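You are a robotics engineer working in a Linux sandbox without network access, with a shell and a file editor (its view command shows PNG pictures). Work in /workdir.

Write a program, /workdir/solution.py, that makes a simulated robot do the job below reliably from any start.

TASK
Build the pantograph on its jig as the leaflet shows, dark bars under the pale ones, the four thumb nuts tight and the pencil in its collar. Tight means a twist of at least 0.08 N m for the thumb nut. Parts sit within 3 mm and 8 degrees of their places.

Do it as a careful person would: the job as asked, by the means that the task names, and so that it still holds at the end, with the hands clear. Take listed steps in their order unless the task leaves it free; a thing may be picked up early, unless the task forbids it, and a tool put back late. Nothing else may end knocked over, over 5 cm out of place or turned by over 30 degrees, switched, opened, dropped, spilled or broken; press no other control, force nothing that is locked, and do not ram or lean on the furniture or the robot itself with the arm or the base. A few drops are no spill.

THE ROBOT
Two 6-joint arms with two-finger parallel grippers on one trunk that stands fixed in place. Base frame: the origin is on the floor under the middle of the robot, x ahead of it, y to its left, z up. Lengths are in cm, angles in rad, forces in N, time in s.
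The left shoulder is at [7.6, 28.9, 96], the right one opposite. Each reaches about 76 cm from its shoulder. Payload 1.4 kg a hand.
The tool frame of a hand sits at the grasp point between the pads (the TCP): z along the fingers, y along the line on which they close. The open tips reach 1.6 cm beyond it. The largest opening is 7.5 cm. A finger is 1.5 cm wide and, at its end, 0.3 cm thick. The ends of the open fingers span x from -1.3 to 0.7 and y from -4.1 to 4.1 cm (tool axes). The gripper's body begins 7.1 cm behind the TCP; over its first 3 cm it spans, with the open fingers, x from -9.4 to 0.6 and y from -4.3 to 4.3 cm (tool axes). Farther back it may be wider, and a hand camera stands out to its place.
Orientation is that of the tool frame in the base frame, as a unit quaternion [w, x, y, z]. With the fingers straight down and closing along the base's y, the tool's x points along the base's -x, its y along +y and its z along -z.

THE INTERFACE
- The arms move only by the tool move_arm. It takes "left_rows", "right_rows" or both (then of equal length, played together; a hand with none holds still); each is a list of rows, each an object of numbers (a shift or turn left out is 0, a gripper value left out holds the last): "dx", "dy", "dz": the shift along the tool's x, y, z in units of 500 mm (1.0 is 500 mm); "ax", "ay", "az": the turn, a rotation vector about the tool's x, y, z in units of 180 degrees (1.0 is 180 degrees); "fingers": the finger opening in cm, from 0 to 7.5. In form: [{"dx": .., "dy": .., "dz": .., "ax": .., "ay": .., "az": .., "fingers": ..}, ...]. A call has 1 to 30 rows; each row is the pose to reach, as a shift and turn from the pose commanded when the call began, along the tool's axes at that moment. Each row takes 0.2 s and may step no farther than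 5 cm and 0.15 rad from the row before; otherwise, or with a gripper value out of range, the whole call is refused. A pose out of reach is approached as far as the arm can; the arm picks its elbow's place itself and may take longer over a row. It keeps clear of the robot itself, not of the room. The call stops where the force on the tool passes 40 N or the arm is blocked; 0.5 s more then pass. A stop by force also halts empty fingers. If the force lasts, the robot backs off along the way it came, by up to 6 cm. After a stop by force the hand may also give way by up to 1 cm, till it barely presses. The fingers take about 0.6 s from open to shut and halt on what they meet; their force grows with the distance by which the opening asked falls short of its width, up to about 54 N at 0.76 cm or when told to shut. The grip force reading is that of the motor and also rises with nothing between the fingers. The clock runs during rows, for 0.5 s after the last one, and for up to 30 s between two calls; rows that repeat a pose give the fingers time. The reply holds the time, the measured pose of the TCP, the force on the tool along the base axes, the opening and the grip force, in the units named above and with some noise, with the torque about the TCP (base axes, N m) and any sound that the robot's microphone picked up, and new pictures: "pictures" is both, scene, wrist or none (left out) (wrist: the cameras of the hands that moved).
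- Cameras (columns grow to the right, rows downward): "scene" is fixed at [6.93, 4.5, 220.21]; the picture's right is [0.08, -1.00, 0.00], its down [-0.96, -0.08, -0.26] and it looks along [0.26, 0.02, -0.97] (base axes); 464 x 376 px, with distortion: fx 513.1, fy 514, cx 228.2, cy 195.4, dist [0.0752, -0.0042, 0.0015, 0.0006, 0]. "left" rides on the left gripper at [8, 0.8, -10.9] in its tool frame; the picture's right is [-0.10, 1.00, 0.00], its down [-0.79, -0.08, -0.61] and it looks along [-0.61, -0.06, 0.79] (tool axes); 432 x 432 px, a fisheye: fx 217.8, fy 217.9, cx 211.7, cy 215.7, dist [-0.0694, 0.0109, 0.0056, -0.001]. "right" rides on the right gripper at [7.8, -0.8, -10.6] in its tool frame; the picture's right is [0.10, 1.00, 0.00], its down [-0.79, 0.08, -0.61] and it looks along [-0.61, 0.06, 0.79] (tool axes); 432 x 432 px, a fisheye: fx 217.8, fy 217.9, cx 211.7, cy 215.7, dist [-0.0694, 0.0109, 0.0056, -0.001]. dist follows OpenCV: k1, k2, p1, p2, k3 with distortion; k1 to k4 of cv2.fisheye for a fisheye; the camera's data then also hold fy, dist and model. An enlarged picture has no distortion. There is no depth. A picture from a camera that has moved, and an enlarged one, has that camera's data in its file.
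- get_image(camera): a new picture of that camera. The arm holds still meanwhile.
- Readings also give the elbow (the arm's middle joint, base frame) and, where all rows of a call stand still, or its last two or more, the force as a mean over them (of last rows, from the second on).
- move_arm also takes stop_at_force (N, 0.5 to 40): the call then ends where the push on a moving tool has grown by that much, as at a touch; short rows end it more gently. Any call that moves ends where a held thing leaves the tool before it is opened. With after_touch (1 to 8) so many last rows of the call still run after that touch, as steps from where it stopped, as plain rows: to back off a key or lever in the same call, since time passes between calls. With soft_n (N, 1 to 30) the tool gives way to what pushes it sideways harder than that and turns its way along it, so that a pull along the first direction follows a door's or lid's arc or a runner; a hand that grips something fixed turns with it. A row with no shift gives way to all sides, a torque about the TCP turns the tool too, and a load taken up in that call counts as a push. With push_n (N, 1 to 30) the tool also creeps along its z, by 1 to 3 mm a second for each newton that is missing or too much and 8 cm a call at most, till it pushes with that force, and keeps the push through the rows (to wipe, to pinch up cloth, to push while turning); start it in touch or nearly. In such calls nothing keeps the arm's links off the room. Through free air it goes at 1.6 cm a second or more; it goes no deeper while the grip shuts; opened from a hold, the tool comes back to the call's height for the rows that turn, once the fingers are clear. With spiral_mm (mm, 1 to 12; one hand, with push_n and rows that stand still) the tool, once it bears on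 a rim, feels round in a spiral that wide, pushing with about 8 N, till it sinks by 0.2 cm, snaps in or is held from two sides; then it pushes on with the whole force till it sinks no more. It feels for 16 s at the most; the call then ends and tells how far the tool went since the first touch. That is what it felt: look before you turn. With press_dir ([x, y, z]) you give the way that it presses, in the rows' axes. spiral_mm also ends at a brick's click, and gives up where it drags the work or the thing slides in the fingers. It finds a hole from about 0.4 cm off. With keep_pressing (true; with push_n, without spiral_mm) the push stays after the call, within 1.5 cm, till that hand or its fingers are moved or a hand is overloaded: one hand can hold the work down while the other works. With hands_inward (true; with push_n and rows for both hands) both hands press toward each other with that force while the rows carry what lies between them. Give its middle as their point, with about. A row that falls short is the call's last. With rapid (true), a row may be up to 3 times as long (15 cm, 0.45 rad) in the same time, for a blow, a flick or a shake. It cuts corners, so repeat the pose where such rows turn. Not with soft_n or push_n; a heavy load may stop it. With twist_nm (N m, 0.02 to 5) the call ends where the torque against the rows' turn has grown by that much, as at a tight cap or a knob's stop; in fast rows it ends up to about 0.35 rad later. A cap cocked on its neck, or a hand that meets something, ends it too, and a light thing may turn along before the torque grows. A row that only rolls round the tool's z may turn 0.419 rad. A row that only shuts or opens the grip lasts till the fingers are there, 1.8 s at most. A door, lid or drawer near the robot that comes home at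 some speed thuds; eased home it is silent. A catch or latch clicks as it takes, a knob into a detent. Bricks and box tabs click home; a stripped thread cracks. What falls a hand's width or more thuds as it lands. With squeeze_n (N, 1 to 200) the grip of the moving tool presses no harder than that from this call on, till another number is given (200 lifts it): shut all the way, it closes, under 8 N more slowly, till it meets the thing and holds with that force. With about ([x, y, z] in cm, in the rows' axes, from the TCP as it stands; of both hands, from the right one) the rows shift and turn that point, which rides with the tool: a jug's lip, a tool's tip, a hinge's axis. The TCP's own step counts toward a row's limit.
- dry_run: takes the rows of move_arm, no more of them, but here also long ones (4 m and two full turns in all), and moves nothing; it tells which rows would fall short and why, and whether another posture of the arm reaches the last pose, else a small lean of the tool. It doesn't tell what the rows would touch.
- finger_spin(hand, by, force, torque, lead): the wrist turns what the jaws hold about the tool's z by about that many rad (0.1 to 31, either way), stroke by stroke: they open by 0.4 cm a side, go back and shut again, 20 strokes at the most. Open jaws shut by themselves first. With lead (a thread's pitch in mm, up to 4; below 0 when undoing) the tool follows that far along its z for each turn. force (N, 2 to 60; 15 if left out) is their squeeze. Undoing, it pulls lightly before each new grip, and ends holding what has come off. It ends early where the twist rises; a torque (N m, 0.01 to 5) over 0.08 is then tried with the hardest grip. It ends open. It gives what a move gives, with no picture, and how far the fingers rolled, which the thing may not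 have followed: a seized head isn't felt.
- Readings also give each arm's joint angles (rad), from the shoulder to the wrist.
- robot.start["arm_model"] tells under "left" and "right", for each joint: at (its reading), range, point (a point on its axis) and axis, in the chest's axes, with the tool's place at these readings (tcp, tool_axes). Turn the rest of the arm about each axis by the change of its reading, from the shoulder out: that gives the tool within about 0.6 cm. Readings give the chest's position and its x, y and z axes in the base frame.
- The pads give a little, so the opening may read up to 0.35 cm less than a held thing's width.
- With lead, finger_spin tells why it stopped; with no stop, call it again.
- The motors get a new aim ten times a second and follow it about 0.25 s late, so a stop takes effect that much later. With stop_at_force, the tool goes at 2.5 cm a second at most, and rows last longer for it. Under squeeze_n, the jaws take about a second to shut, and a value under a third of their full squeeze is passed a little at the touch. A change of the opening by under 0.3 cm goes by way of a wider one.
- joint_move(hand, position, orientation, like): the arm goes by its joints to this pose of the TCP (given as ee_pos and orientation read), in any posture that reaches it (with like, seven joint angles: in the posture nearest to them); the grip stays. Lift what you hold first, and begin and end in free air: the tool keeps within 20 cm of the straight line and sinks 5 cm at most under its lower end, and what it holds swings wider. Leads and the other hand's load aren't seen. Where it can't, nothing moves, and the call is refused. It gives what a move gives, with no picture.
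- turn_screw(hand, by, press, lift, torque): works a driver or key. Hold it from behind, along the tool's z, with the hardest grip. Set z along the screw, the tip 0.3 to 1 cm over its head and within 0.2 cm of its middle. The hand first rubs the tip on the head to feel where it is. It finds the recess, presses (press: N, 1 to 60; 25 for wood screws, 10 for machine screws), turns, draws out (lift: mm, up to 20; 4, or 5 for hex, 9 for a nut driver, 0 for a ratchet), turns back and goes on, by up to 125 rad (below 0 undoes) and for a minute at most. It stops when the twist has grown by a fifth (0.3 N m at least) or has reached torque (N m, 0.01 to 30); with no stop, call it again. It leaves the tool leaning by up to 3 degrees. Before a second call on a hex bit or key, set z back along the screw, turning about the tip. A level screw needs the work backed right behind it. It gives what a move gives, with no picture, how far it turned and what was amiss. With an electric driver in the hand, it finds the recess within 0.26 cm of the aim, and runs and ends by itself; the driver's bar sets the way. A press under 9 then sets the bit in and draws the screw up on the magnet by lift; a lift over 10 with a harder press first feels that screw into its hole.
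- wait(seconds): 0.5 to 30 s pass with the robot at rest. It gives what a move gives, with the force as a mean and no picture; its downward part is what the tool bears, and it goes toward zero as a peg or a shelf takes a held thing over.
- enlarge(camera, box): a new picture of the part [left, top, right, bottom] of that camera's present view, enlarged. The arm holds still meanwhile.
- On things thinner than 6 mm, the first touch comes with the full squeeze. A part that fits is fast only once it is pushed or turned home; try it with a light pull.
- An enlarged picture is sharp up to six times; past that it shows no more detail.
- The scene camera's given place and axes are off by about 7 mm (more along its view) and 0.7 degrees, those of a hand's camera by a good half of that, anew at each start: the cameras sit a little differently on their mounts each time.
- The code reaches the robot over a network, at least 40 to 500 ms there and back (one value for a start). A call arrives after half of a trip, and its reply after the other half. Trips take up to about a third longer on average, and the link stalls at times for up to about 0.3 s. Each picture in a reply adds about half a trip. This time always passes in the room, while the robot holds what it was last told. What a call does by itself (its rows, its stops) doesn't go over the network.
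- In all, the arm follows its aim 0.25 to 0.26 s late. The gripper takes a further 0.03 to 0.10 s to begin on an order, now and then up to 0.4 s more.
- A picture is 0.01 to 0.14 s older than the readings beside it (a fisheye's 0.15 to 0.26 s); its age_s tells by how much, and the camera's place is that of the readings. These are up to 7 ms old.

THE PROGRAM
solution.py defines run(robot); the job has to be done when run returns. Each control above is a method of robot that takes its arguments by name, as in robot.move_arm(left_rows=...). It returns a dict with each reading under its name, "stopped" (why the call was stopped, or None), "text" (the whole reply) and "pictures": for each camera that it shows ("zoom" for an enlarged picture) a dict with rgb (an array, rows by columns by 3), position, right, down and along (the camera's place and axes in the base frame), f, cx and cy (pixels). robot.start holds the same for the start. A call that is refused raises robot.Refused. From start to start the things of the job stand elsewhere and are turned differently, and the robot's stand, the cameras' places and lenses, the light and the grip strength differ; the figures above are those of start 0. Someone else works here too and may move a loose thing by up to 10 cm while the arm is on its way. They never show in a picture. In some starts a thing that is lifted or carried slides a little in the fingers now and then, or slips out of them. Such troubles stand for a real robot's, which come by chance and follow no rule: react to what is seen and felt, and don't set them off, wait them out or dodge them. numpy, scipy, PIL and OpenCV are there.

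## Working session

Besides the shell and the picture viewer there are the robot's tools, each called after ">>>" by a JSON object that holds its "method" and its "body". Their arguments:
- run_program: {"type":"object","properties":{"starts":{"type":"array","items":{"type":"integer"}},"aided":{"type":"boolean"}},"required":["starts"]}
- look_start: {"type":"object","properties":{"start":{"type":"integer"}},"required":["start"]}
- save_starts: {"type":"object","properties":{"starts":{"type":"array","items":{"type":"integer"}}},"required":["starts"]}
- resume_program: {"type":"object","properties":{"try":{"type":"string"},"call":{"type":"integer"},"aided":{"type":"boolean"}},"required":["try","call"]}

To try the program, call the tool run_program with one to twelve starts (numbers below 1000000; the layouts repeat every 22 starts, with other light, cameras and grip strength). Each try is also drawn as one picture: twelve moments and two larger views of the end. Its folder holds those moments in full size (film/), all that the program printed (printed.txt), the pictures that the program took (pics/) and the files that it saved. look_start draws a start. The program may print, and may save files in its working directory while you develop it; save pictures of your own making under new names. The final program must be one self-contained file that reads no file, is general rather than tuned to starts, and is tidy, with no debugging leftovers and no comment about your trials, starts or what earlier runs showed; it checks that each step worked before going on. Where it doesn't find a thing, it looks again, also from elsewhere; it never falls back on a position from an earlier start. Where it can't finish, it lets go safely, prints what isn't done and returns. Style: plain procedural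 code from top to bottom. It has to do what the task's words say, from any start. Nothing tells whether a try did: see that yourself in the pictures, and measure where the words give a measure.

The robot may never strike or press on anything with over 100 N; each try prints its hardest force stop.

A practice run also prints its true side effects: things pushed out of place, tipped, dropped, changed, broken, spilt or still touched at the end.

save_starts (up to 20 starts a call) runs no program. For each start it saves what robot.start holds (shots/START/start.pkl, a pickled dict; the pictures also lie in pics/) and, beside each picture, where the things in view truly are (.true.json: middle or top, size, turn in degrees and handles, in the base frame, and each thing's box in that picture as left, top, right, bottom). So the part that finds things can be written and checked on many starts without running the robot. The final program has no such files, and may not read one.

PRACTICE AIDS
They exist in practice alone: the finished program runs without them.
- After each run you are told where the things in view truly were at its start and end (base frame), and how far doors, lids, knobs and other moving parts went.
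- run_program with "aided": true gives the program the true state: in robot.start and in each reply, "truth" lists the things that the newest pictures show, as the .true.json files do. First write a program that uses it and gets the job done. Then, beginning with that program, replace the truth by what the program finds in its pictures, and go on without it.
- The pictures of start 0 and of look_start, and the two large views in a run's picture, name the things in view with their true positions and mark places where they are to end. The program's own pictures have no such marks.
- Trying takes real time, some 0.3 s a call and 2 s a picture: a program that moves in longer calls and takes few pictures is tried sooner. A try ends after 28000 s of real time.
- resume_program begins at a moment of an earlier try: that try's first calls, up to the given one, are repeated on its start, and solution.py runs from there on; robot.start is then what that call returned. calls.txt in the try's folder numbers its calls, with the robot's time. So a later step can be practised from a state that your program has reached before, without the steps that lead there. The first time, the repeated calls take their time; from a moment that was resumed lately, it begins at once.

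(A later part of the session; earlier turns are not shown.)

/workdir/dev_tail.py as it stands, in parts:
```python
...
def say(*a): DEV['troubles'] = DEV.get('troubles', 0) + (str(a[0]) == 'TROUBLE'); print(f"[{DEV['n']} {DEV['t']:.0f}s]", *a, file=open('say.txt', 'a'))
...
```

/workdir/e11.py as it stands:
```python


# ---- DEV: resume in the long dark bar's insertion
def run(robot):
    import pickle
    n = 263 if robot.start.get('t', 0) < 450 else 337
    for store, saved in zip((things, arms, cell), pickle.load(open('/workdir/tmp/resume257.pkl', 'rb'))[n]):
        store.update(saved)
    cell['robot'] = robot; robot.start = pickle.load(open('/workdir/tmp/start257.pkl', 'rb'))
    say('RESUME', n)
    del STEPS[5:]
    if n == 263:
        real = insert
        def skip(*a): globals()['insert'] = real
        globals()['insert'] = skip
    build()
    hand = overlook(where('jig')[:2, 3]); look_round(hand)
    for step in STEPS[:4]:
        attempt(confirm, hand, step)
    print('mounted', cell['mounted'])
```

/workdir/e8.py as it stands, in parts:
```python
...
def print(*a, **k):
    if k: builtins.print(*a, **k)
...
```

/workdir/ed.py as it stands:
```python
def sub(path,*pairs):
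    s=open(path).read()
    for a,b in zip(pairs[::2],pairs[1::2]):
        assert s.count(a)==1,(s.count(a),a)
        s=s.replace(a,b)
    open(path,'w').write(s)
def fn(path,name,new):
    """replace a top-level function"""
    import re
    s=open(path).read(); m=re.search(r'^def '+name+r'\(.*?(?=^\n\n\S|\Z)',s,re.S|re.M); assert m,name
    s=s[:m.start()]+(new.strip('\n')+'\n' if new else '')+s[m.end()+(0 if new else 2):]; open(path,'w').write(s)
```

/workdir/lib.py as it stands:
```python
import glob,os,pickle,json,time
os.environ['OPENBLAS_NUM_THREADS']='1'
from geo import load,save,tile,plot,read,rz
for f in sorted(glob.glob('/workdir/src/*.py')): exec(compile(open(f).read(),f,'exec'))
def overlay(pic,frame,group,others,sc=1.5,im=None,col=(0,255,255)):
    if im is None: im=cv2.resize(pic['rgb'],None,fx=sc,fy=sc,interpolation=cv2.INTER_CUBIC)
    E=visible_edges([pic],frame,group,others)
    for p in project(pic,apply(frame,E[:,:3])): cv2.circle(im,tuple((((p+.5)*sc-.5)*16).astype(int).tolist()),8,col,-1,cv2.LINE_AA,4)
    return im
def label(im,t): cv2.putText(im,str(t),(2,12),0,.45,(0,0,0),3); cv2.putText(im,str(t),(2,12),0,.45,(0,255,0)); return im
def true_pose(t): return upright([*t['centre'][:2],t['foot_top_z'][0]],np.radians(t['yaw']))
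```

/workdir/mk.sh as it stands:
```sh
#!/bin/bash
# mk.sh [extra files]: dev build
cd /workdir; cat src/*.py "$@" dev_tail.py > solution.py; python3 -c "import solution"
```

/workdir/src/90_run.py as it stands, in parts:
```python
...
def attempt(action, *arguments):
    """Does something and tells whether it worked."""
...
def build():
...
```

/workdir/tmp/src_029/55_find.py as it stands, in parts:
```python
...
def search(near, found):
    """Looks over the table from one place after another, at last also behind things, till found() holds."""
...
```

>>> {"method": "resume_program", "body": {"try": "029_start257", "call": 337, "aided": true}}

```text
start 257: the program ran to its end; ended at 571 s after 50 calls; force stops 0; side effects: none; picture: runs/030_start257/film.png
truly, at the start (base frame, cm): pantograph jig middle [55.7, 7.0, 76.5], turned -90.0 degrees; pivot post middle [40.2, 10.8, 76.3], turned 36.0 degrees; pivot post middle [47.6, -23.9, 76.3], turned 81.0 degrees; pivot post middle [50.9, -20.1, 76.3], turned -113.0 degrees; pivot post middle [42.0, -18.2, 76.3], turned -62.0 degrees; long dark bar middle [53.6, 39.2, 75.7], turned 11.0 degrees; short dark bar middle [51.8, 49.0, 75.7], turned 11.0 degrees; short pale bar middle [54.5, 34.3, 75.7], turned 11.0 degrees; long pale bar middle [52.7, 44.1, 76.4], turned 11.0 degrees; red pencil stub middle [61.2, -15.8, 78.7], turned 96.0 degrees; thumb nut middle [70.5, -23.5, 74.7], turned 66.0 degrees; thumb nut middle [72.7, -18.4, 74.7], turned 59.0 degrees; thumb nut middle [55.7, -18.5, 74.7], turned 18.0 degrees; thumb nut middle [40.6, 0.7, 74.7], turned 139.0 degrees; bar rest middle [53.1, 41.7, 74.7], turned -79.0 degrees
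truly, at the end (base frame, cm): pantograph jig middle [55.7, 7.0, 76.5], turned -90.0 degrees; pivot post middle [57.3, 14.8, 77.0], turned 90.0 degrees; pivot post middle [56.2, -0.7, 77.5], turned 90.0 degrees; pivot post middle [48.2, 7.0, 77.5], turned -90.0 degrees; pivot post middle [64.2, 7.0, 77.5], turned 0.0 degrees; long dark bar middle [56.2, 14.8, 78.1], turned -44.0 degrees; short dark bar middle [51.8, 49.0, 75.7], turned 11.0 degrees; short pale bar middle [54.5, 34.3, 75.7], turned 11.0 degrees; long pale bar middle [52.7, 44.1, 76.4], turned 11.0 degrees; red pencil stub middle [61.2, -15.8, 78.7], turned 96.0 degrees; thumb nut middle [70.5, -23.5, 74.7], turned 66.0 degrees; thumb nut middle [72.7, -18.4, 74.7], turned 59.0 degrees; thumb nut middle [55.7, -18.5, 74.7], turned 18.0 degrees; thumb nut middle [40.6, 0.7, 74.7], turned 139.0 degrees; pencil block middle [61.2, -15.9, 76.0], turned 96.0 degrees; leaflet middle [80.6, 10.7, 87.3], turned -93.0 degrees
Trouble: post 3 isn't in its seat
mounted {('post', ('apex',)): 'post 0', ('post', ('right',)): 'post 2', ('post', ('base',)): 'post 1', ('long dark bar', ('anchor', 'left', 'apex')): 'long dark bar'}
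```

```bash
cd /workdir; d=$(ls -dt runs/*/ | head -1); echo $d; grep -v -E "obs . jig|home" $d/say.txt | cut -c1-220
```

```text
runs/030_start257/
[0 0s] RESUME 337
[3 520s]   obs l long dark bar   met [0.77 0.77 0.77] d [-0. -0.  0.] [ 0.  0. -0.] chi 0.1 at [56.04 14.85 83.4 ]
[4 520s]   obs l post 3 UNSEEN  met [0.01] d [-0.   -0.03  0.03] [ 0.1 -0.1  0. ] chi 0.5 at [56.53 14.57 75.19]
[5 520s]   obs l post 0 UNSEEN  met [0.] d [-0.  0. -0.] [0. 0. 0.] chi 0.1 at [64.49  6.65 75.19]
[9 525s]   obs l long dark bar   met [0.77 0.77 0.77] d [ 0.  0. -0.] [ 0. -0.  0.] chi 0.1 at [56.47 14.67 79.89]
[19 540s] lowered (0, 0) [-0.147 -0.016 -0.305 -0.005  0.012 -0.001] lag [-0.1  0.3 -0.  -0.3  0.3  0.3] F [-3.9, 0.7, 0.3] w 1.87
[20 542s] stage 1.0 [0.06 0.68] lag [-0.1 -0.1  0.9 -0.9 -0.3  0.1] F [0.9, 0.1, 1.3] w 1.87
[20 542s] sunk 1.0 [0.06 0.68] lag [-0.1 -0.1  0.9 -0.9 -0.3  0.1] F [0.9, 0.1, 1.3] w 1.87 ([56.2, 14.8], [78.2, 78.9], -44.0, 1)
[21 544s] stage 0 [0.08 0.15] lag [ 0.1  0.2  1.3 -1.7 -0.4  0.5] F [2.5, -0.9, 5.1] w 1.87
[23 544s]   obs l long dark bar   met [0.76 0.76 0.76] d [-0.01 -0.    0.  ] [-0.   0.1  0. ] chi 0.5 at [56.59 14.5  77.76]
[23 544s] sunk 0 [0.06 0.18] lag [ 0.1  0.2  1.3 -1.7 -0.4  0.5] F [2.5, -0.9, 5.1] w 1.87 ([56.2, 14.8], [77.8, 78.4], -44.0, 1)
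[27 549s]   obs l long dark bar   met [0.73 0.73 0.61] d [0.07 0.   0.14] [ 0.2 -0.6 -0.1] chi 4.0 at [56.62 14.45 77.64]
[27 549s] confirm long dark bar [0.12 0.13] ([56.2, 14.8], [77.6, 78.5], -44.0, 2)
[33 556s]   obs l post 2   met [0.69 0.69 0.69] d [ 0.14 -0.13  0.18] [-0.1 -0.   0.2] chi 1.1 at [56.46 -1.   75.19]
[33 556s] confirm post 2 [ 0.06 -0.  ] ([56.2, -0.7], [75.2, 79.7], 90.0, 0)
[34 556s]   obs l post 1   met [0.63 0.63 0.63] d [ 0.05 -0.07  0.19] [ 0.  -0.2  0. ] chi 0.9 at [48.5   6.82 75.2 ]
[34 556s] confirm post 1 [0.06 0.  ] ([48.2, 7.0], [75.2, 79.7], -90.0, 0)
[35 556s]   obs l long dark bar   met [0.69 0.7  0.7 ] d [-0.06  0.02  0.07] [-0.5 -0.1  0. ] chi 2.1 at [56.62 14.48 77.66]
[35 556s] confirm long dark bar [0.1  0.16] ([56.2, 14.8], [77.6, 78.5], -44.0, 2)
[38 560s]   obs l post 0   met [0.58 0.59 0.66] d [ 0.11 -0.01  0.1 ] [ 0.2 -0.5 -0.3] chi 0.7 at [64.5   6.63 75.19]
[38 560s] confirm post 0 [ 0.08 -0.  ] ([64.2, 7.0], [75.2, 79.7], 0.0, 0)
[39 560s]   obs l post 3 UNSEEN  met [0.02 0.16 0.21] d [-0. -0. -0.] [-0.   0.  -0.1] chi 0.1 at [56.55 14.57 75.19]
[42 562s]   obs l post 3 UNSEEN  met [0.08 0.08 0.11] d [0.01 0.01 0.02] [ 0.2 -0.   0.3] chi 0.4 at [56.55 14.56 75.19]
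[45 566s]   obs l post 3 UNSEEN  met [0.08 0.11 0.13] d [ 0.22 -0.15  0.3 ] [-0.9 -1.1  0.2] chi 1.8 at [56.55 14.57 75.19]
[48 570s]   obs l post 3 UNSEEN  met [0.05 0.05 0.06] d [ 0.02 -0.03  0.02] [-0.2 -0.  -0.1] chi 0.6 at [56.56 14.57 75.19]
[48 570s] TROUBLE post 3 isn't in its seat
[49 570s]   obs l post 2   met [0.64 0.64 0.63] d [ 0.2  -0.11  0.28] [ 0.1 -0.3  0.4] chi 1.3 at [56.46 -1.   75.19]
[49 570s] confirm post 2 [ 0.07 -0.  ] ([56.2, -0.7], [75.2, 79.7], 90.0, 0)
[50 570s]   obs l post 1   met [0.59 0.62 0.65] d [-0.04  0.03 -0.07] [ 0.1 -0.3  0.1] chi 1.2 at [48.52  6.81 75.2 ]
[50 570s] confirm post 1 [0.05 0.  ] ([48.2, 7.0], [75.2, 79.7], -90.0, 0)
[50 570s] wall 82.24729204177856 cpu 6.110095319
```

```bash
cd /workdir; python3 - <<'EOF'
from ed import *
sub('e11.py',"    build()\n","    elif not attempt(take_stock):\n        any(attempt(clear_hands) and attempt(take_stock) for _ in range(4))\n    build()\n")
EOF
echo "DEV_T = 960" >> e11.py; ./mk.sh e11.py
```

```text
(no output)
```

>>> {"method": "resume_program", "body": {"try": "029_start257", "call": 337, "aided": true}}

```text
start 257: the program ran to its end; ended at 572 s after 52 calls; force stops 0; side effects: none; picture: runs/031_start257/film.png
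truly, at the start (base frame, cm): pantograph jig middle [55.7, 7.0, 76.5], turned -90.0 degrees; pivot post middle [40.2, 10.8, 76.3], turned 36.0 degrees; pivot post middle [47.6, -23.9, 76.3], turned 81.0 degrees; pivot post middle [50.9, -20.1, 76.3], turned -113.0 degrees; pivot post middle [42.0, -18.2, 76.3], turned -62.0 degrees; long dark bar middle [53.6, 39.2, 75.7], turned 11.0 degrees; short dark bar middle [51.8, 49.0, 75.7], turned 11.0 degrees; short pale bar middle [54.5, 34.3, 75.7], turned 11.0 degrees; long pale bar middle [52.7, 44.1, 76.4], turned 11.0 degrees; red pencil stub middle [61.2, -15.8, 78.7], turned 96.0 degrees; thumb nut middle [70.5, -23.5, 74.7], turned 66.0 degrees; thumb nut middle [72.7, -18.4, 74.7], turned 59.0 degrees; thumb nut middle [55.7, -18.5, 74.7], turned 18.0 degrees; thumb nut middle [40.6, 0.7, 74.7], turned 139.0 degrees; bar rest middle [53.1, 41.7, 74.7], turned -79.0 degrees
truly, at the end (base frame, cm): pantograph jig middle [55.7, 7.0, 76.5], turned -90.0 degrees; pivot post middle [57.3, 14.8, 77.0], turned 90.0 degrees; pivot post middle [56.2, -0.7, 77.5], turned 90.0 degrees; pivot post middle [48.2, 7.0, 77.5], turned -90.0 degrees; pivot post middle [64.2, 7.0, 77.5], turned 0.0 degrees; long dark bar middle [56.2, 14.7, 78.1], turned -44.0 degrees; short dark bar middle [51.8, 49.0, 75.7], turned 11.0 degrees; short pale bar middle [54.5, 34.3, 75.7], turned 11.0 degrees; long pale bar middle [52.7, 44.1, 76.4], turned 11.0 degrees; red pencil stub middle [61.2, -15.8, 78.7], turned 96.0 degrees; thumb nut middle [70.5, -23.5, 74.7], turned 66.0 degrees; thumb nut middle [72.7, -18.4, 74.7], turned 59.0 degrees; thumb nut middle [55.7, -18.5, 74.7], turned 18.0 degrees; thumb nut middle [40.6, 0.7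, 74.7], turned 139.0 degrees; pencil block middle [61.2, -15.9, 76.0], turned 96.0 degrees; leaflet middle [80.6, 10.7, 87.3], turned -93.0 degrees
Trouble: post 3 isn't in its seat
mounted {('post', ('apex',)): 'post 0', ('post', ('right',)): 'post 2', ('post', ('base',)): 'post 1', ('long dark bar', ('anchor', 'left', 'apex')): 'long dark bar'}
```

```bash
cd /workdir; d=$(ls -dt runs/*/ | head -1); echo $d; grep -v -E "obs . jig|home" $d/say.txt | cut -c1-220
```

```text
runs/031_start257/
[0 0s] RESUME 337
[4 523s]   obs l post 0   met [0.7  0.69 0.7 ] d [ 0.12 -0.06  0.16] [-0.3 -0.5  1.1] chi 1.0 at [64.5   6.67 75.2 ]
[4 523s] confirm post 0 [0.05 0.  ] ([64.2, 7.0], [75.2, 79.7], 0.0, 0)
[5 523s]   obs l post 3   met [0.39 0.4  0.4 ] d [0.27 0.11 0.52] [ 1.3 -1.   2.7] chi 4.0 at [56.57 14.47 75.2 ]
[5 523s] confirm post 3 [ 0.08 -0.  ] ([57.3, 14.8], [75.2, 78.9], 90.0, 59)
[6 523s]   obs l post 2   met [0.69 0.69 0.7 ] d [ 0.12 -0.13  0.17] [-0.1 -0.   0.1] chi 1.1 at [56.45 -1.   75.19]
[6 523s] confirm post 2 [ 0.06 -0.  ] ([56.2, -0.7], [75.2, 79.7], 90.0, 0)
[7 523s]   obs l post 1   met [0.63 0.63 0.61] d [ 0.01  0.01 -0.02] [-0.   0.1 -0. ] chi 0.7 at [48.47  6.82 75.2 ]
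[7 523s] confirm post 1 [0.04 0.  ] ([48.2, 7.0], [75.2, 79.7], -90.0, 0)
[10 529s]   obs l long dark bar   met [0.78 0.78 0.78] d [-0. -0.  0.] [-0.  0. -0.] chi 0.1 at [55.97 14.16 83.23]
[11 529s]   obs l post 3 UNSEEN  met [0.19] d [ 0.04 -0.12  0.21] [-0.1 -0.8 -0.6] chi 2.1 at [56.58 14.47 75.2 ]
[12 529s]   obs l post 0 UNSEEN  met [0.] d [0. 0. 0.] [-0. -0.  0.] chi 0.0 at [64.52  6.67 75.2 ]
[16 533s]   obs l long dark bar   met [0.76 0.76 0.76] d [-0.  0. -0.] [0. 0. 0.] chi 0.3 at [56.71 14.46 80.23]
[21 541s] lowered (0, 0) [-0.085  0.131 -0.284  0.005  0.005  0.002] lag [ 0.   0.4 -0.5  0.2 -0.3  0.1] F [-3.2, 0.6, 0.0] w 1.87
[22 544s] stage 1.0 [0.35 0.67] lag [-0.   0.2  0.1 -0.7 -0.2  0.1] F [1.7, -0.7, 0.6] w 1.87
[22 544s] sunk 1.0 [0.35 0.67] lag [-0.   0.2  0.1 -0.7 -0.2  0.1] F [1.7, -0.7, 0.6] w 1.87 ([56.1, 14.7], [78.2, 78.8], -45.0, 1)
[23 546s] stage 0 [0.12 0.21] lag [ 0.1  0.6  0.7 -1.6 -0.4  0. ] F [0.6, 0.4, 2.4] w 1.87
[25 546s]   obs l long dark bar   met [0.76 0.76 0.76] d [ 0. -0. -0.] [0. 0. 0.] chi 0.4 at [56.53 14.47 77.79]
[25 546s] sunk 0 [0.16 0.21] lag [ 0.1  0.6  0.7 -1.6 -0.4  0. ] F [0.6, 0.4, 2.4] w 1.87 ([56.2, 14.7], [77.8, 78.4], -45.0, 1)
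[29 550s]   obs l long dark bar   met [0.69 0.58 0.58] d [ 0.14 -0.12  0.1 ] [ 0.5 -0.4 -0.3] chi 4.4 at [56.56 14.35 77.64]
[29 550s] confirm long dark bar [0.23 0.1 ] ([56.2, 14.7], [77.6, 78.5], -44.0, 4)
[35 558s]   obs l post 2   met [0.69 0.7  0.7 ] d [ 0.16 -0.15  0.24] [-0.  -0.1  0. ] chi 1.0 at [56.45 -0.99 75.19]
[35 558s] confirm post 2 [ 0.07 -0.  ] ([56.2, -0.7], [75.2, 79.7], 90.0, 0)
[36 558s]   obs l post 1   met [0.65 0.67 0.65] d [ 0.05 -0.07  0.21] [-0.1 -0.2 -0. ] chi 1.1 at [48.48  6.82 75.2 ]
[36 558s] confirm post 1 [0.05 0.  ] ([48.2, 7.0], [75.2, 79.7], -90.0, 0)
[37 558s]   obs l long dark bar   met [0.68 0.68 0.68] d [-0.11  0.05  0.08] [ 0.1 -0.1  0.2] chi 3.7 at [56.55 14.41 77.67]
[37 558s] confirm long dark bar [0.15 0.15] ([56.2, 14.7], [77.6, 78.5], -44.0, 4)
[40 561s]   obs l post 0   met [0.58 0.58 0.65] d [ 0.15 -0.01  0.12] [-0.1  0.2  0.3] chi 1.5 at [64.49  6.64 75.2 ]
[40 561s] confirm post 0 [0.07 0.  ] ([64.2, 7.0], [75.2, 79.7], 0.0, 0)
[41 561s]   obs l post 3 UNSEEN  met [0.16 0.17 0.31] d [0.14 0.04 0.23] [ 0.4 -0.5  1.2] chi 2.0 at [56.58 14.46 75.2 ]
[44 564s]   obs l post 3 UNSEEN  met [0.06 0.06 0.32] d [ 0. -0. -0.] [ 0.5 -0.1  0.1] chi 0.6 at [56.59 14.46 75.2 ]
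[47 567s]   obs l post 3 UNSEEN  met [0.07 0.11 0.11] d [ 0.16 -0.08  0.21] [-0.7 -0.   0. ] chi 1.4 at [56.58 14.46 75.2 ]
[50 571s]   obs l post 3 UNSEEN  met [0.02 0.02 0.02] d [-0.01 -0.   -0.01] [0.1 0.  0. ] chi 0.1 at [56.58 14.46 75.2 ]
[50 571s] TROUBLE post 3 isn't in its seat
[51 571s]   obs l post 2   met [0.67 0.68 0.68] d [ 0.25 -0.14  0.37] [ 0.1 -0.3  0.3] chi 1.7 at [56.46 -1.   75.19]
[51 571s] confirm post 2 [ 0.07 -0.  ] ([56.2, -0.7], [75.2, 79.7], 90.0, 0)
[52 571s]   obs l post 1   met [0.62 0.65 0.68] d [0.05 0.   0.15] [ 0.1 -0.3  0.1] chi 1.3 at [48.49  6.8  75.2 ]
[52 571s] confirm post 1 [0.04 0.  ] ([48.2, 7.0], [75.2, 79.7], -90.0, 0)
[52 571s] wall 108.49318170547485 cpu 5.653700326
```

```bash
cd /workdir; cat > t69.py <<'EOF'
import glob,re,collections,numpy as np
res=collections.defaultdict(list)
for f in sorted(glob.glob('runs/0[23][0-9]_*/say.txt')+glob.glob('runs/01[89]_*/say.txt')):
    ls=open(f).readlines()
    for a,b in zip(ls,ls[1:]):
        m=re.search(r"\] confirm ([a-z ]+?)( \d)? \[",b)
        if m and 'met' in a:
            met=[float(x) for x in re.search(r'met \[(.*?)\]',a).group(1).split()]
            i=int(re.search(r'STRAY(\d)',a).group(1)) if 'STRAY' in a else 0
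            res[m.group(1)].append((met[i],i,float(re.search(r'chi (\S+)',a).group(1)),f.split('/')[1],b.split()[0][1:]))
for k,v in res.items():
    v.sort(); print(k,len(v),np.percentile([x[0] for x in v],[0,2,10,50,90]).round(2),v[:7])
EOF
python3 t69.py; python3 ov.py 031_start257 4 1 r5 5:post r4 4:post r40 40:post r41 r44
```

```text
post 401 [0.39 0.49 0.53 0.64 0.7 ] [(0.39, 0, 4.0, '031_start257', '5'), (0.41, 0, 1.3, '018_start97', '254'), (0.41, 0, 1.3, '018_start97', '281'), (0.42, 0, 1.5, '022_start139', '221'), (0.43, 0, 1.2, '018_start97', '307'), (0.48, 0, 0.8, '022_start144', '286'), (0.49, 0, 0.7, '022_start144', '189')]
long dark bar 82 [0.36 0.36 0.58 0.68 0.74] [(0.36, 0, 2.1, '018_start99', '425'), (0.36, 0, 2.2, '018_start99', '406'), (0.36, 0, 2.8, '018_start99', '373'), (0.39, 0, 1.7, '018_start99', '444'), (0.44, 0, 1.7, '018_start99', '313'), (0.57, 0, 1.3, '023_start161', '240'), (0.57, 0, 1.5, '018_start90', '336')]
short dark bar 52 [0.5  0.53 0.56 0.6  0.66] [(0.5, 0, 1.3, '018_start105', '335'), (0.53, 0, 0.8, '019_start116', '314'), (0.53, 0, 1.2, '023_start171', '407'), (0.54, 0, 1.5, '019_start112', '314'), (0.56, 0, 1.2, '022_start146', '356'), (0.56, 0, 1.4, '019_start114', '321'), (0.56, 0, 1.7, '023_start164', '307')]
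short pale bar 97 [0.48 0.59 0.64 0.76 0.82] [(0.48, 0, 2.5, '029_start249', '944'), (0.57, 0, 1.5, '019_start125', '290'), (0.59, 0, 1.7, '018_start103', '503'), (0.59, 0, 1.9, '022_start132', '336'), (0.59, 0, 2.2, '029_start254', '1142'), (0.62, 0, 1.4, '018_start88', '357'), (0.63, 0, 1.1, '023_start154', '323')]
long pale bar 61 [0.49 0.51 0.59 0.66 0.77] [(0.49, 0, 2.1, '022_start146', '575'), (0.51, 0, 1.2, '022_start146', '554'), (0.51, 0, 3.8, '029_start254', '1143'), (0.52, 0, 1.5, '022_start146', '521'), (0.54, 0, 2.2, '019_start129', '1307'), (0.57, 0, 0.7, '019_start121', '375'), (0.59, 0, 1.5, '018_start105', '525')]
nut 607 [0.51 0.66 0.72 0.81 0.86] [(0.51, 0, 0.6, '029_start257', '1257'), (0.51, 0, 1.8, '029_start257', '1197'), (0.52, 0, 0.3, '029_start257', '1233'), (0.52, 0, 0.6, '029_start257', '1245'), (0.53, 0, 0.8, '029_start257', '1269'), (0.53, 0, 1.2, '029_start257', '1209'), (0.55, 0, 1.1, '029_start257', '1221')]
pencil 58 [0.83 0.87 0.9  0.95 0.97] [(0.83, 0, 0.8, '018_start105', '952'), (0.87, 0, 0.8, '029_start254', '1130'), (0.88, 0, 1.3, '023_start168', '1015'), (0.88, 0, 2.0, '019_start127', '1087'), (0.89, 0, 0.3, '018_start88', '914'), (0.89, 0, 1.1, '019_start116', '1021'), (0.91, 0, 0.7, '018_start105', '958')]
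```

View /workdir/tmp/a.png

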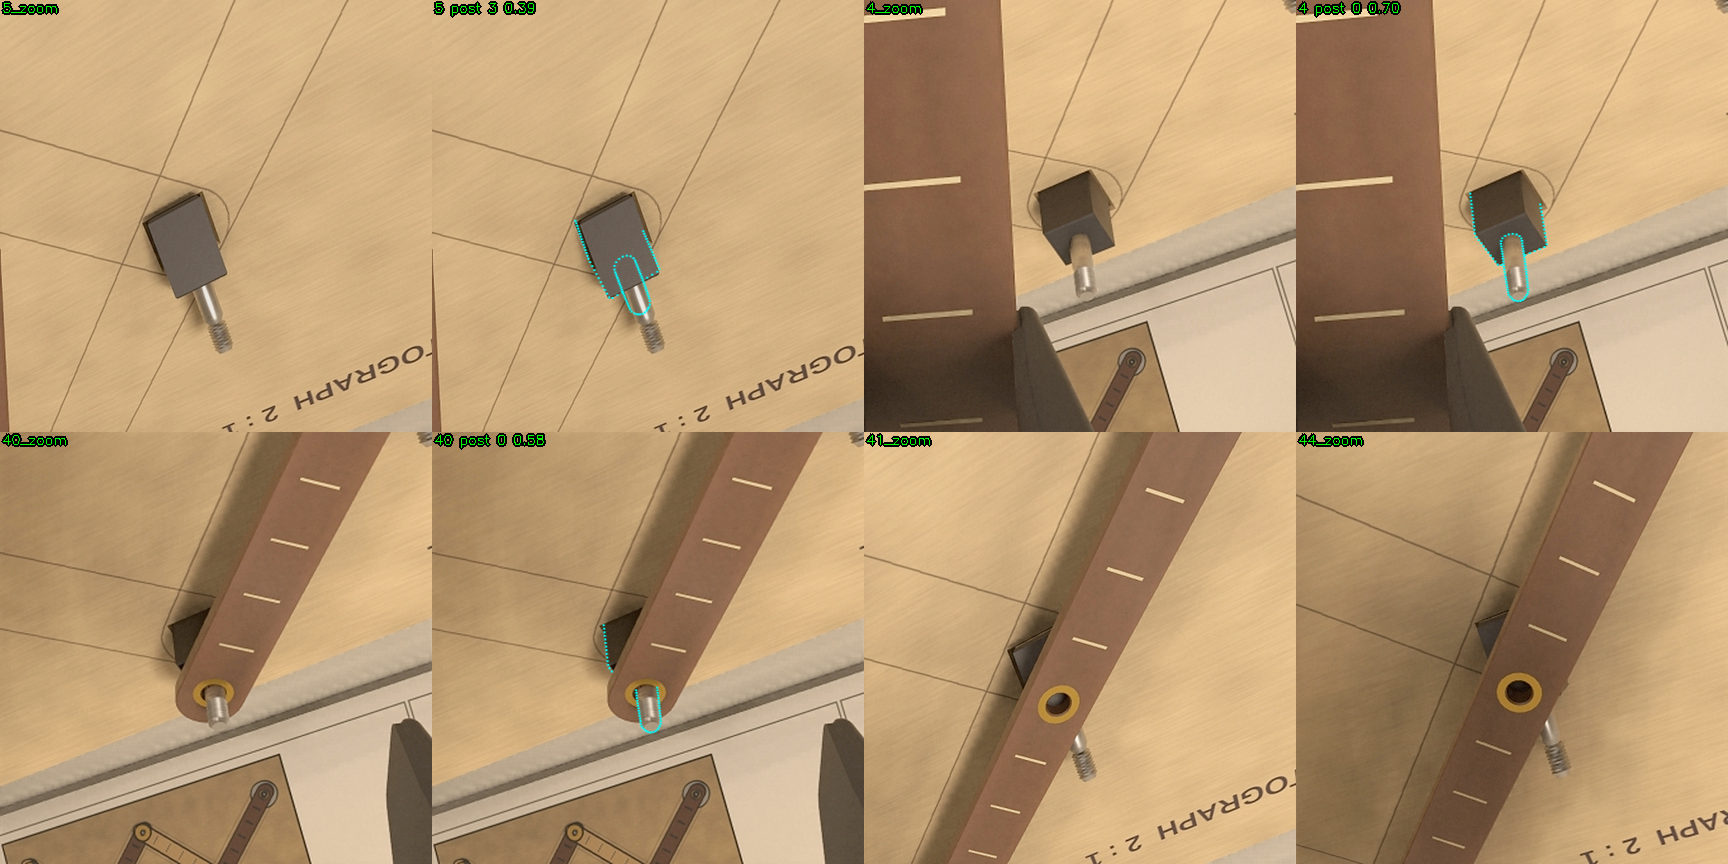

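```bash
cd /workdir; for r in 018_start97 022_start139 022_start144; do echo $r; grep -E "ident . post.*True" runs/$r/say.txt | cut -c1-90; grep -B1 "confirm post" runs/$r/say.txt | grep obs | cut -c1-70; done; sed -n 95,222p src/55_find.py; grep -n "RESTS" src/20_shapes.py; grep -n "^RESTS" -B14 -A10 src/20_shapes.py | head -60
```

```text
018_start97
[31 52s] ident r post 0 | post True [ 47.  -28.5  75.1] [0.81 0.8  0.8 ] [ 46.9 -28.7  74.
[43 67s] ident r post 1 | post True [ 46.  -32.8  75.1] [0.79 0.79 0.44] [ 45.8 -32.7  74.
[44 67s] ident r post 2 | post True [ 40.5 -29.5  75.1] [0.7  0.7  0.67] [ 40.5 -29.2  74.
[45 67s] ident r post 3 | post True [ 28.2 -28.8  75.1] [0.69 0.68 0.35] [ 28.3 -28.3  74.
[92 152s]   obs r post 2   met [0.73 0.75 0.74] d [0.03 0.1  0.1 ] [ 0
[130 212s]   obs r post 3   met [0.66 0.67 0.66] d [0.01 0.05 0.11] [ 
[162 254s]   obs r post 1   met [0.65 0.65 0.64] d [0.03 0.09 0.16] [ 
[196 296s]   obs r post 0   met [0.64 0.65 0.65] d [ 0.08 -0.02  0.22]
[207 323s]   obs r post 2   met [0.71 0.71 0.72] d [-0.08  0.11  0.13]
[208 323s]   obs r post 3   met [0.61 0.63 0.63] d [-0.14  0.09  0.14]
[209 323s]   obs r post 1   met [0.67 0.69 0.69] d [0.03 0.01 0.04] [ 
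[210 323s]   obs r post 0   met [0.53 0.54 0.54] d [0.03 0.07 0.13] [-
[253 399s]   obs r post 2   met [0.6  0.61 0.6 ] d [-0.06  0.1   0.12]
[254 399s]   obs r post 3   met [0.41 0.43 0.42] d [-0.12  0.09  0.15]
[255 399s]   obs r post 1   met [0.68 0.7  0.7 ] d [ 0.02 -0.05 -0.07]
[256 399s]   obs r post 0   met [0.53 0.54 0.53] d [0.03 0.06 0.15] [ 
[280 459s]   obs r post 2   met [0.61 0.62 0.62] d [-0.05  0.09  0.1 ]
[281 459s]   obs r post 3   met [0.41 0.42 0.42] d [-0.11  0.08  0.14]
[282 459s]   obs r post 1   met [0.69 0.7  0.71] d [ 0.02 -0.05 -0.07]
[283 459s]   obs r post 0   met [0.53 0.54 0.54] d [0.02 0.05 0.11] [-
[306 517s]   obs r post 2   met [0.62 0.63 0.64] d [-0.05  0.08  0.1 ]
[307 517s]   obs r post 3   met [0.43 0.44 0.43] d [-0.13  0.11  0.18]
[308 517s]   obs r post 1   met [0.67 0.69 0.69] d [ 0.02 -0.05 -0.08]
[309 517s]   obs r post 0   met [0.55 0.56 0.55] d [0.03 0.06 0.13] [-
022_start139
[29 59s] ident r post 0 | post True [56.5 -9.  75.1] [0.74 0.69 0.64] [56.3 -9.2 74. ] [51
[39 73s] ident r post 1 | post True [ 43.2 -34.8  75.1] [0.74 0.73 0.39] [ 43.1 -34.7  74.
[40 73s] ident r post 2 | post True [ 51.2 -36.5  75.1] [0.83 0.81 0.7 ] [ 51.4 -36.5  74.
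[41 73s] ident r post 3 | post True [ 22.8 -26.2  75.1] [0.55 0.37 0.24] [ 22.4 -25.9  74.
[96 173s]   obs r post 1   met [0.62 0.64 0.61] d [0.05 0.02 0.06] [ 0
[126 217s]   obs r post 3   met [0.52 0.55 0.47] d [0.04 0.03 0.22] [ 
[164 273s]   obs r post 2   met [0.59 0.58 0.58] d [-0.18 -0.01  0.28]
[196 321s]   obs r post 0   met [0.73 0.73 0.73] d [-0.11  0.02  0.12]
[221 367s]   obs r post 1   met [0.42 0.46 0.47] d [-0.01 -0.01  0.03]
[222 367s]   obs r post 3   met [0.66 0.68 0.69] d [-0.02 -0.03  0.01]
[223 367s]   obs r post 2   met [0.65 0.65 0.65] d [-0.21  0.12  0.27]
[224 367s]   obs r post 0   met [0.67 0.67 0.67] d [-0.17 -0.13  0.26]
[302 496s]   obs r post 2   met [0.64 0.65 0.65] d [-0.19  0.1   0.25]
[303 496s]   obs r post 0   met [0.67 0.68 0.68] d [-0.15 -0.1   0.21]
[330 563s]   obs r post 2   met [0.63 0.63 0.64] d [-0.2   0.11  0.28]
[331 563s]   obs r post 0   met [0.67 0.67 0.67] d [-0.13 -0.09  0.18]
[349 595s]   obs r post 2   met [0.62 0.62 0.62] d [-0.2   0.1   0.27]
[350 595s]   obs r post 0   met [0.67 0.68 0.67] d [-0.14 -0.11  0.21]
[386 676s]   obs r post 2   met [0.64 0.64 0.64] d [-0.18  0.1   0.26]
[387 676s]   obs r post 0   met [0.68 0.67 0.67] d [-0.2  -0.13  0.3 ]
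022_start144
[32 62s] ident r post 0 | post True [ 44.  -41.2  75.1] [0.7  0.7  0.68] [ 43.7 -41.4  74.
[33 62s] ident r post 1 | post True [ 43.8 -46.8  75.1] [0.8  0.33 0.26] [ 43.3 -47.5  74.
[44 84s] ident r post 2 | post True [ 35.8 -45.5  75.1] [0.68 0.54 0.36] [ 35.5 -45.2  74.
[58 99s] ident l post 3 | post True [ 33.5 -19.8  75.1] [0.72 0.68 0.68] [ 33.6 -19.8  74.
[85 168s] ident r post 1 | post True [ 45.8 -18.5  75.1] [0.58 0.57 0.36] [ 42.9 -18.9  76
[164 327s] ident r post 0 | post True [ 42.  -41.   75.1] [0.73 0.55 0.55] [ 43.2 -41.6  7
[196 399s] ident r post 2 | post True [ 47.  -39.2  75.1] [0.58 0.34 0.31] [ 45.9 -39.4  7
[144 290s]   obs r post 3   met [0.53 0.52 0.52] d [0.01 0.22 0.46] [-
[161 322s]   obs r post 3   met [0.49 0.5  0.51] d [-0.02  0.05  0.18]
[189 388s]   obs r post 3   met [0.49 0.5  0.49] d [-0.03  0.03  0.13]
[258 541s]   obs r post 1   met [0.65 0.65 0.65] d [-0.01 -0.03  0.12]
[286 609s]   obs r post 3   met [0.48 0.49 0.5 ] d [-0.03  0.04  0.18]
[287 609s]   obs r post 1   met [0.63 0.66 0.66] d [-0.03  0.05  0.07]
[295 635s]   obs r post 3   met [0.49 0.5  0.51] d [-0.03  0.05  0.21]
[296 635s]   obs r post 1   met [0.63 0.66 0.67] d [-0.03 -0.   -0.02]
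[304 661s]   obs r post 3   met [0.5  0.51 0.5 ] d [-0.02  0.03  0.13]
[305 661s]   obs r post 1   met [0.63 0.64 0.64] d [-0.01 -0.01 -0.03]
[313 687s]   obs r post 3   met [0.5 0.5 0.5] d [-0.03  0.04  0.14] [-
[314 687s]   obs r post 1   met [0.65 0.66 0.66] d [-0.01 -0.03 -0.05]
    least = 0.52 if kind == "jig" else 0.44 if kind in BARS else 0.3
    while best.max() > least and len(found) < (8 if length < 3 else 2):
        at = np.unravel_index(best.argmax(), CELLS)
        found.append((np.r_[PLACES[at], level], yaws[np.argmax([score[at] for score in scores])]))
        best[norm(PLACES - PLACES[at], axis=2) < (2.4 if length < 3 else max(4, width / 2))] = 0
    if "pale" in kind and len(cell["mounted"]) > len(SOCKETS):
        # On the board a pale bar shows by its eyelets alone.
        for (a, _), (b, _) in itertools.combinations(patches(hand, "eyelet"), 2):
            if abs(norm(b - a) / PITCH - 1) < 0.25 and on_board(np.array([a, b])).any():
                middles = [a, b] if "long" in kind else [(a + b) / 2]
                found += [(middle, np.arctan2(*(b - a)[1::-1])) for middle in middles]
    return found[:8]


def on_board(places, margin=0.0):
    jig = where("jig")
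    return (abs((places[..., :2] - jig[:2, 3]) @ jig[:2, :2]) < np.subtract([18.5, 11.5], margin)).all(-1)


def bedded(kind, eye, place, yaws, lowest):
    """Guesses, along a line of sight, of how a long part would lie on what is under it."""
    _, length, width, height = PATCHES[kind]
    heights, steps, slopes = relief([], 0), np.linspace(-0.5, 0.5, 51) * length, np.linspace(-0.5, 0.5, 51)
    found = []
    for level, yaw in itertools.product(TABLE + np.arange(lowest, 5, 0.5), yaws):
        foot = onto_level(eye, place, level + height)
        under = heights[map_cells(foot + np.outer(steps, [np.cos(yaw), np.sin(yaw), 0]))]
        bed, slope = min(zip((under - np.outer(slopes, steps)).max(1), slopes))
        T = upright([*foot[:2], bed], yaw) @ pose(rotation([0, -np.arctan(slope), 0])) @ RESTS[kind][0]
        if abs(bed - level) < 0.45:
            doubt = spread(50, 50, 0.15 * width, 6, 1, 6) + abs(slope) * spread(0, 0, 0.8, 0, 8, 0)
            found.append((T, along_axes(RESTS[kind][0], doubt), 0))
    return found


def guesses(kind, eye, place, yaw):
    """The poses that a thing may have if it makes a patch at a place, each with its doubt and its handicap."""
    height = PATCHES[kind][3]
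    yaws = (yaw, yaw + np.pi) if kind in ("jig", "long pale bar", "pencil") else (yaw,)
    level = [upright(place - [0, 0, height], yaw) for yaw in yaws]
    if kind == "jig":
        return [(T, spread(50, 50, 0.01, 0.05, 0.05, 5), 0) for T in level]
    if kind in BARS and not on_board(place):
        return [(T @ twist([0, 0, 0, 0, tip, 0]), spread(50, 50, 1, 1, 1, 3), 0.2 * abs(tip))
                for T in level for tip in (0, -0.1, 0.1)] + bedded(kind, eye, place, yaws, 0.5)
    if kind in BARS or kind == "pencil":
        return bedded(kind, eye, place, yaws, 0)
    ground = TABLE + BOARD * on_board(onto_level(eye, place, TABLE + BOARD + height))
    foot = onto_level(eye, place, ground + height) - [0, 0, height]
    found = []
    for rest in RESTS[kind]:
        lying = abs(rest[2, 2]) < 0.9
        doubt = along_axes(rest, spread(50, 50, 0.02, 0.2, 4 if lying and kind == "nut" else 0.2, 10))
        found += [(upright(foot, yaw + np.radians(turn)) @ rest, doubt, 0.08 * lying - 0.03 * (rest[2, 2] < -0.9))
                  for turn in (range(0, 360, 30) if lying else (0, 30, 60) if kind == "post" else (0,))]
    return found


def suppose(hand, name, kind, T, doubt):
    """Puts a thing into the belief, on the line of sight from a hand's camera."""
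    put(name, kind, None, T, doubt)
    frame = where(name, hand + " camera")
    view = unit(frame[:3, 3]) @ frame[:3, :3]
    across = 1.5 if kind == "jig" else 0.3 if kind in ("post", "nut") else 0.6
    on_the_line = block_diag(np.eye(3) * across ** 2 + np.outer(view, view) * 1e3, np.eye(3) * 10)
    tell(name, hand + " camera", frame, on_the_line)


def bore_met(pic, frame):
    """The share of a nut's bore that is dark in a picture, if the nut has this pose in the camera's frame."""
    end = NUT if inv(frame)[2, 3] > 0 else 0
    rings = project(pic, apply(frame, [circle(0.22, end), circle(0.47, end)]))
    inside, outside = sample(smooth_colours(pic), rings)[..., 0]
    return np.mean(inside < 0.8 * outside)


def identify(hand, name, kind, place, yaw):
    """Takes a close look at a patch and, if it is the thing, keeps that in the belief."""
    earlier, pics, fits = things.get(name), None, []
    for T, doubt, handicap in guesses(kind, where(hand + " camera")[:3, 3], place, yaw):
        suppose(hand, name, kind, T, doubt)
        pics = pics or pictures_of(hand, name)
        met, lesson = match(hand, name, pics)
        bore = bore_met(pics[0], where(name, hand + " camera") @ twist(lesson[2])) if pics and kind == "nut" else 0
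        fits.append((met - handicap + 0.2 * bore, met - handicap, T, doubt))
    _, share, T, doubt = max(fits, key=lambda option: option[0], default=(0, 0, None, None))
    if share > 0.48:
        suppose(hand, name, kind, T, doubt)
        if observe(hand, name, pics, (0,)):
            return True
    things.pop(name, None)
    if earlier:
        put(name, kind, None, earlier["pose"], spread(1, 1, 0.01, 0.05, 0.05, 2))
    return False


def check_rest(hand, name):
    """From some sides a small part fits more ways than one, so a poor or odd fit is made anew. Was the belief right?"""
    T, kind = where(name), things[name]["kind"]
    if kind == "pencil" or (T[2, 2] > 0.9 and match(hand, name, pictures_of(hand, name))[0] > 0.55):
        return True
    forget(name)
    expect(identify(hand, name, kind, apply(T, (0, 0, PATCHES[kind][3])), yaw_of(T)), name + " isn't where it was")
    recast(name, max(turns_of(kind), key=lambda turn: np.trace(inv(T) @ where(name) @ turn)))
    return where(name)[:3, 2] @ T[:3, 2] > 0.9


def missing():
    """The parts that aren't known to be anywhere, as pairs of a name and a kind."""
    parts = [(bar, bar) for bar in sorted(BARS)] + [("pencil", "pencil in block"), ("pencil", "pencil")]
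    parts += [(f"{kind} {k}", kind) for kind in ("post", "nut") for k in range(len(SOCKETS))]
    return [(name, kind) for name, kind in parts if name not in things]


def discover(hand):
    """Looks for all missing parts in a hand's view."""
    for kind in dict.fromkeys(kind for _, kind in missing()):
        for place, yaw in patches(hand, kind):
            name = next((name for name, other in missing() if other == kind), None)
            if not name or not identify(hand, name, kind, place, yaw):
                continue
            if kind in BARS:
                check_ends(hand, name)
            elif kind == "pencil in block":
                put("block", "block", name, pose(), spread(0.1, 0.1, 0.01, 0.1, 0.1, 0.1))
                hand_over("block", None, 0)
                things[name]["kind"] = "pencil"
                hand_over(name, None, spread(0.05, 0.05, 0.03, 1, 1, 0), raised(where(name), 0.5))
163:RESTS = {"post": [pose(), twist([-1.3, 0, 0.785, 0, np.pi / 2, 0])],
149-    return shape(solid(turned([(0.375, foot + 1.2), (0.375, foot + PENCIL)], count=16), RED, matt=False),
150-                 solid(turned([(0.03, foot), (0.37, foot + 1.2)], count=16), WOOD, slack=0.05))
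151-
152-
153-def block_shape(*contents):
154-    return shape(solid(turned([(2.19, 0), (2.19, 3.98)], count=36), WOOD, 0.3, 0.03),
155-                 *[(form["solids"], form["edges"]) for form in contents])
156-
157-
158-SHAPES = {"jig": jig_shape(), "post": post_shape(), "held post": post_shape(0.3), "nut": nut_shape(),
159-          "pencil": pencil_shape(0), "block": block_shape(), "pencil in block": block_shape(pencil_shape(0.5)),
160-          **{name: bar_shape(name) for name in BARS}}
161-
162-# The poses in which a part rests on a level surface: upright, on its side (along x), aslant and upside down.
163:RESTS = {"post": [pose(), twist([-1.3, 0, 0.785, 0, np.pi / 2, 0])],
164-         "nut": [pose(), twist([-0.95, 0, 1.1, 0, np.pi / 2, 0]), twist([-0.75, 0, 0.56, 0, 0.91, 0]),
165-                 twist([0, 0, NUT, 0, np.pi, 0])],
166-         "pencil": [twist([-4.8, 0, 0.375, 0, np.pi / 2, 0])],
167-         **{kind: [pose()] for kind in ("jig", "pencil in block", *BARS)}}
```

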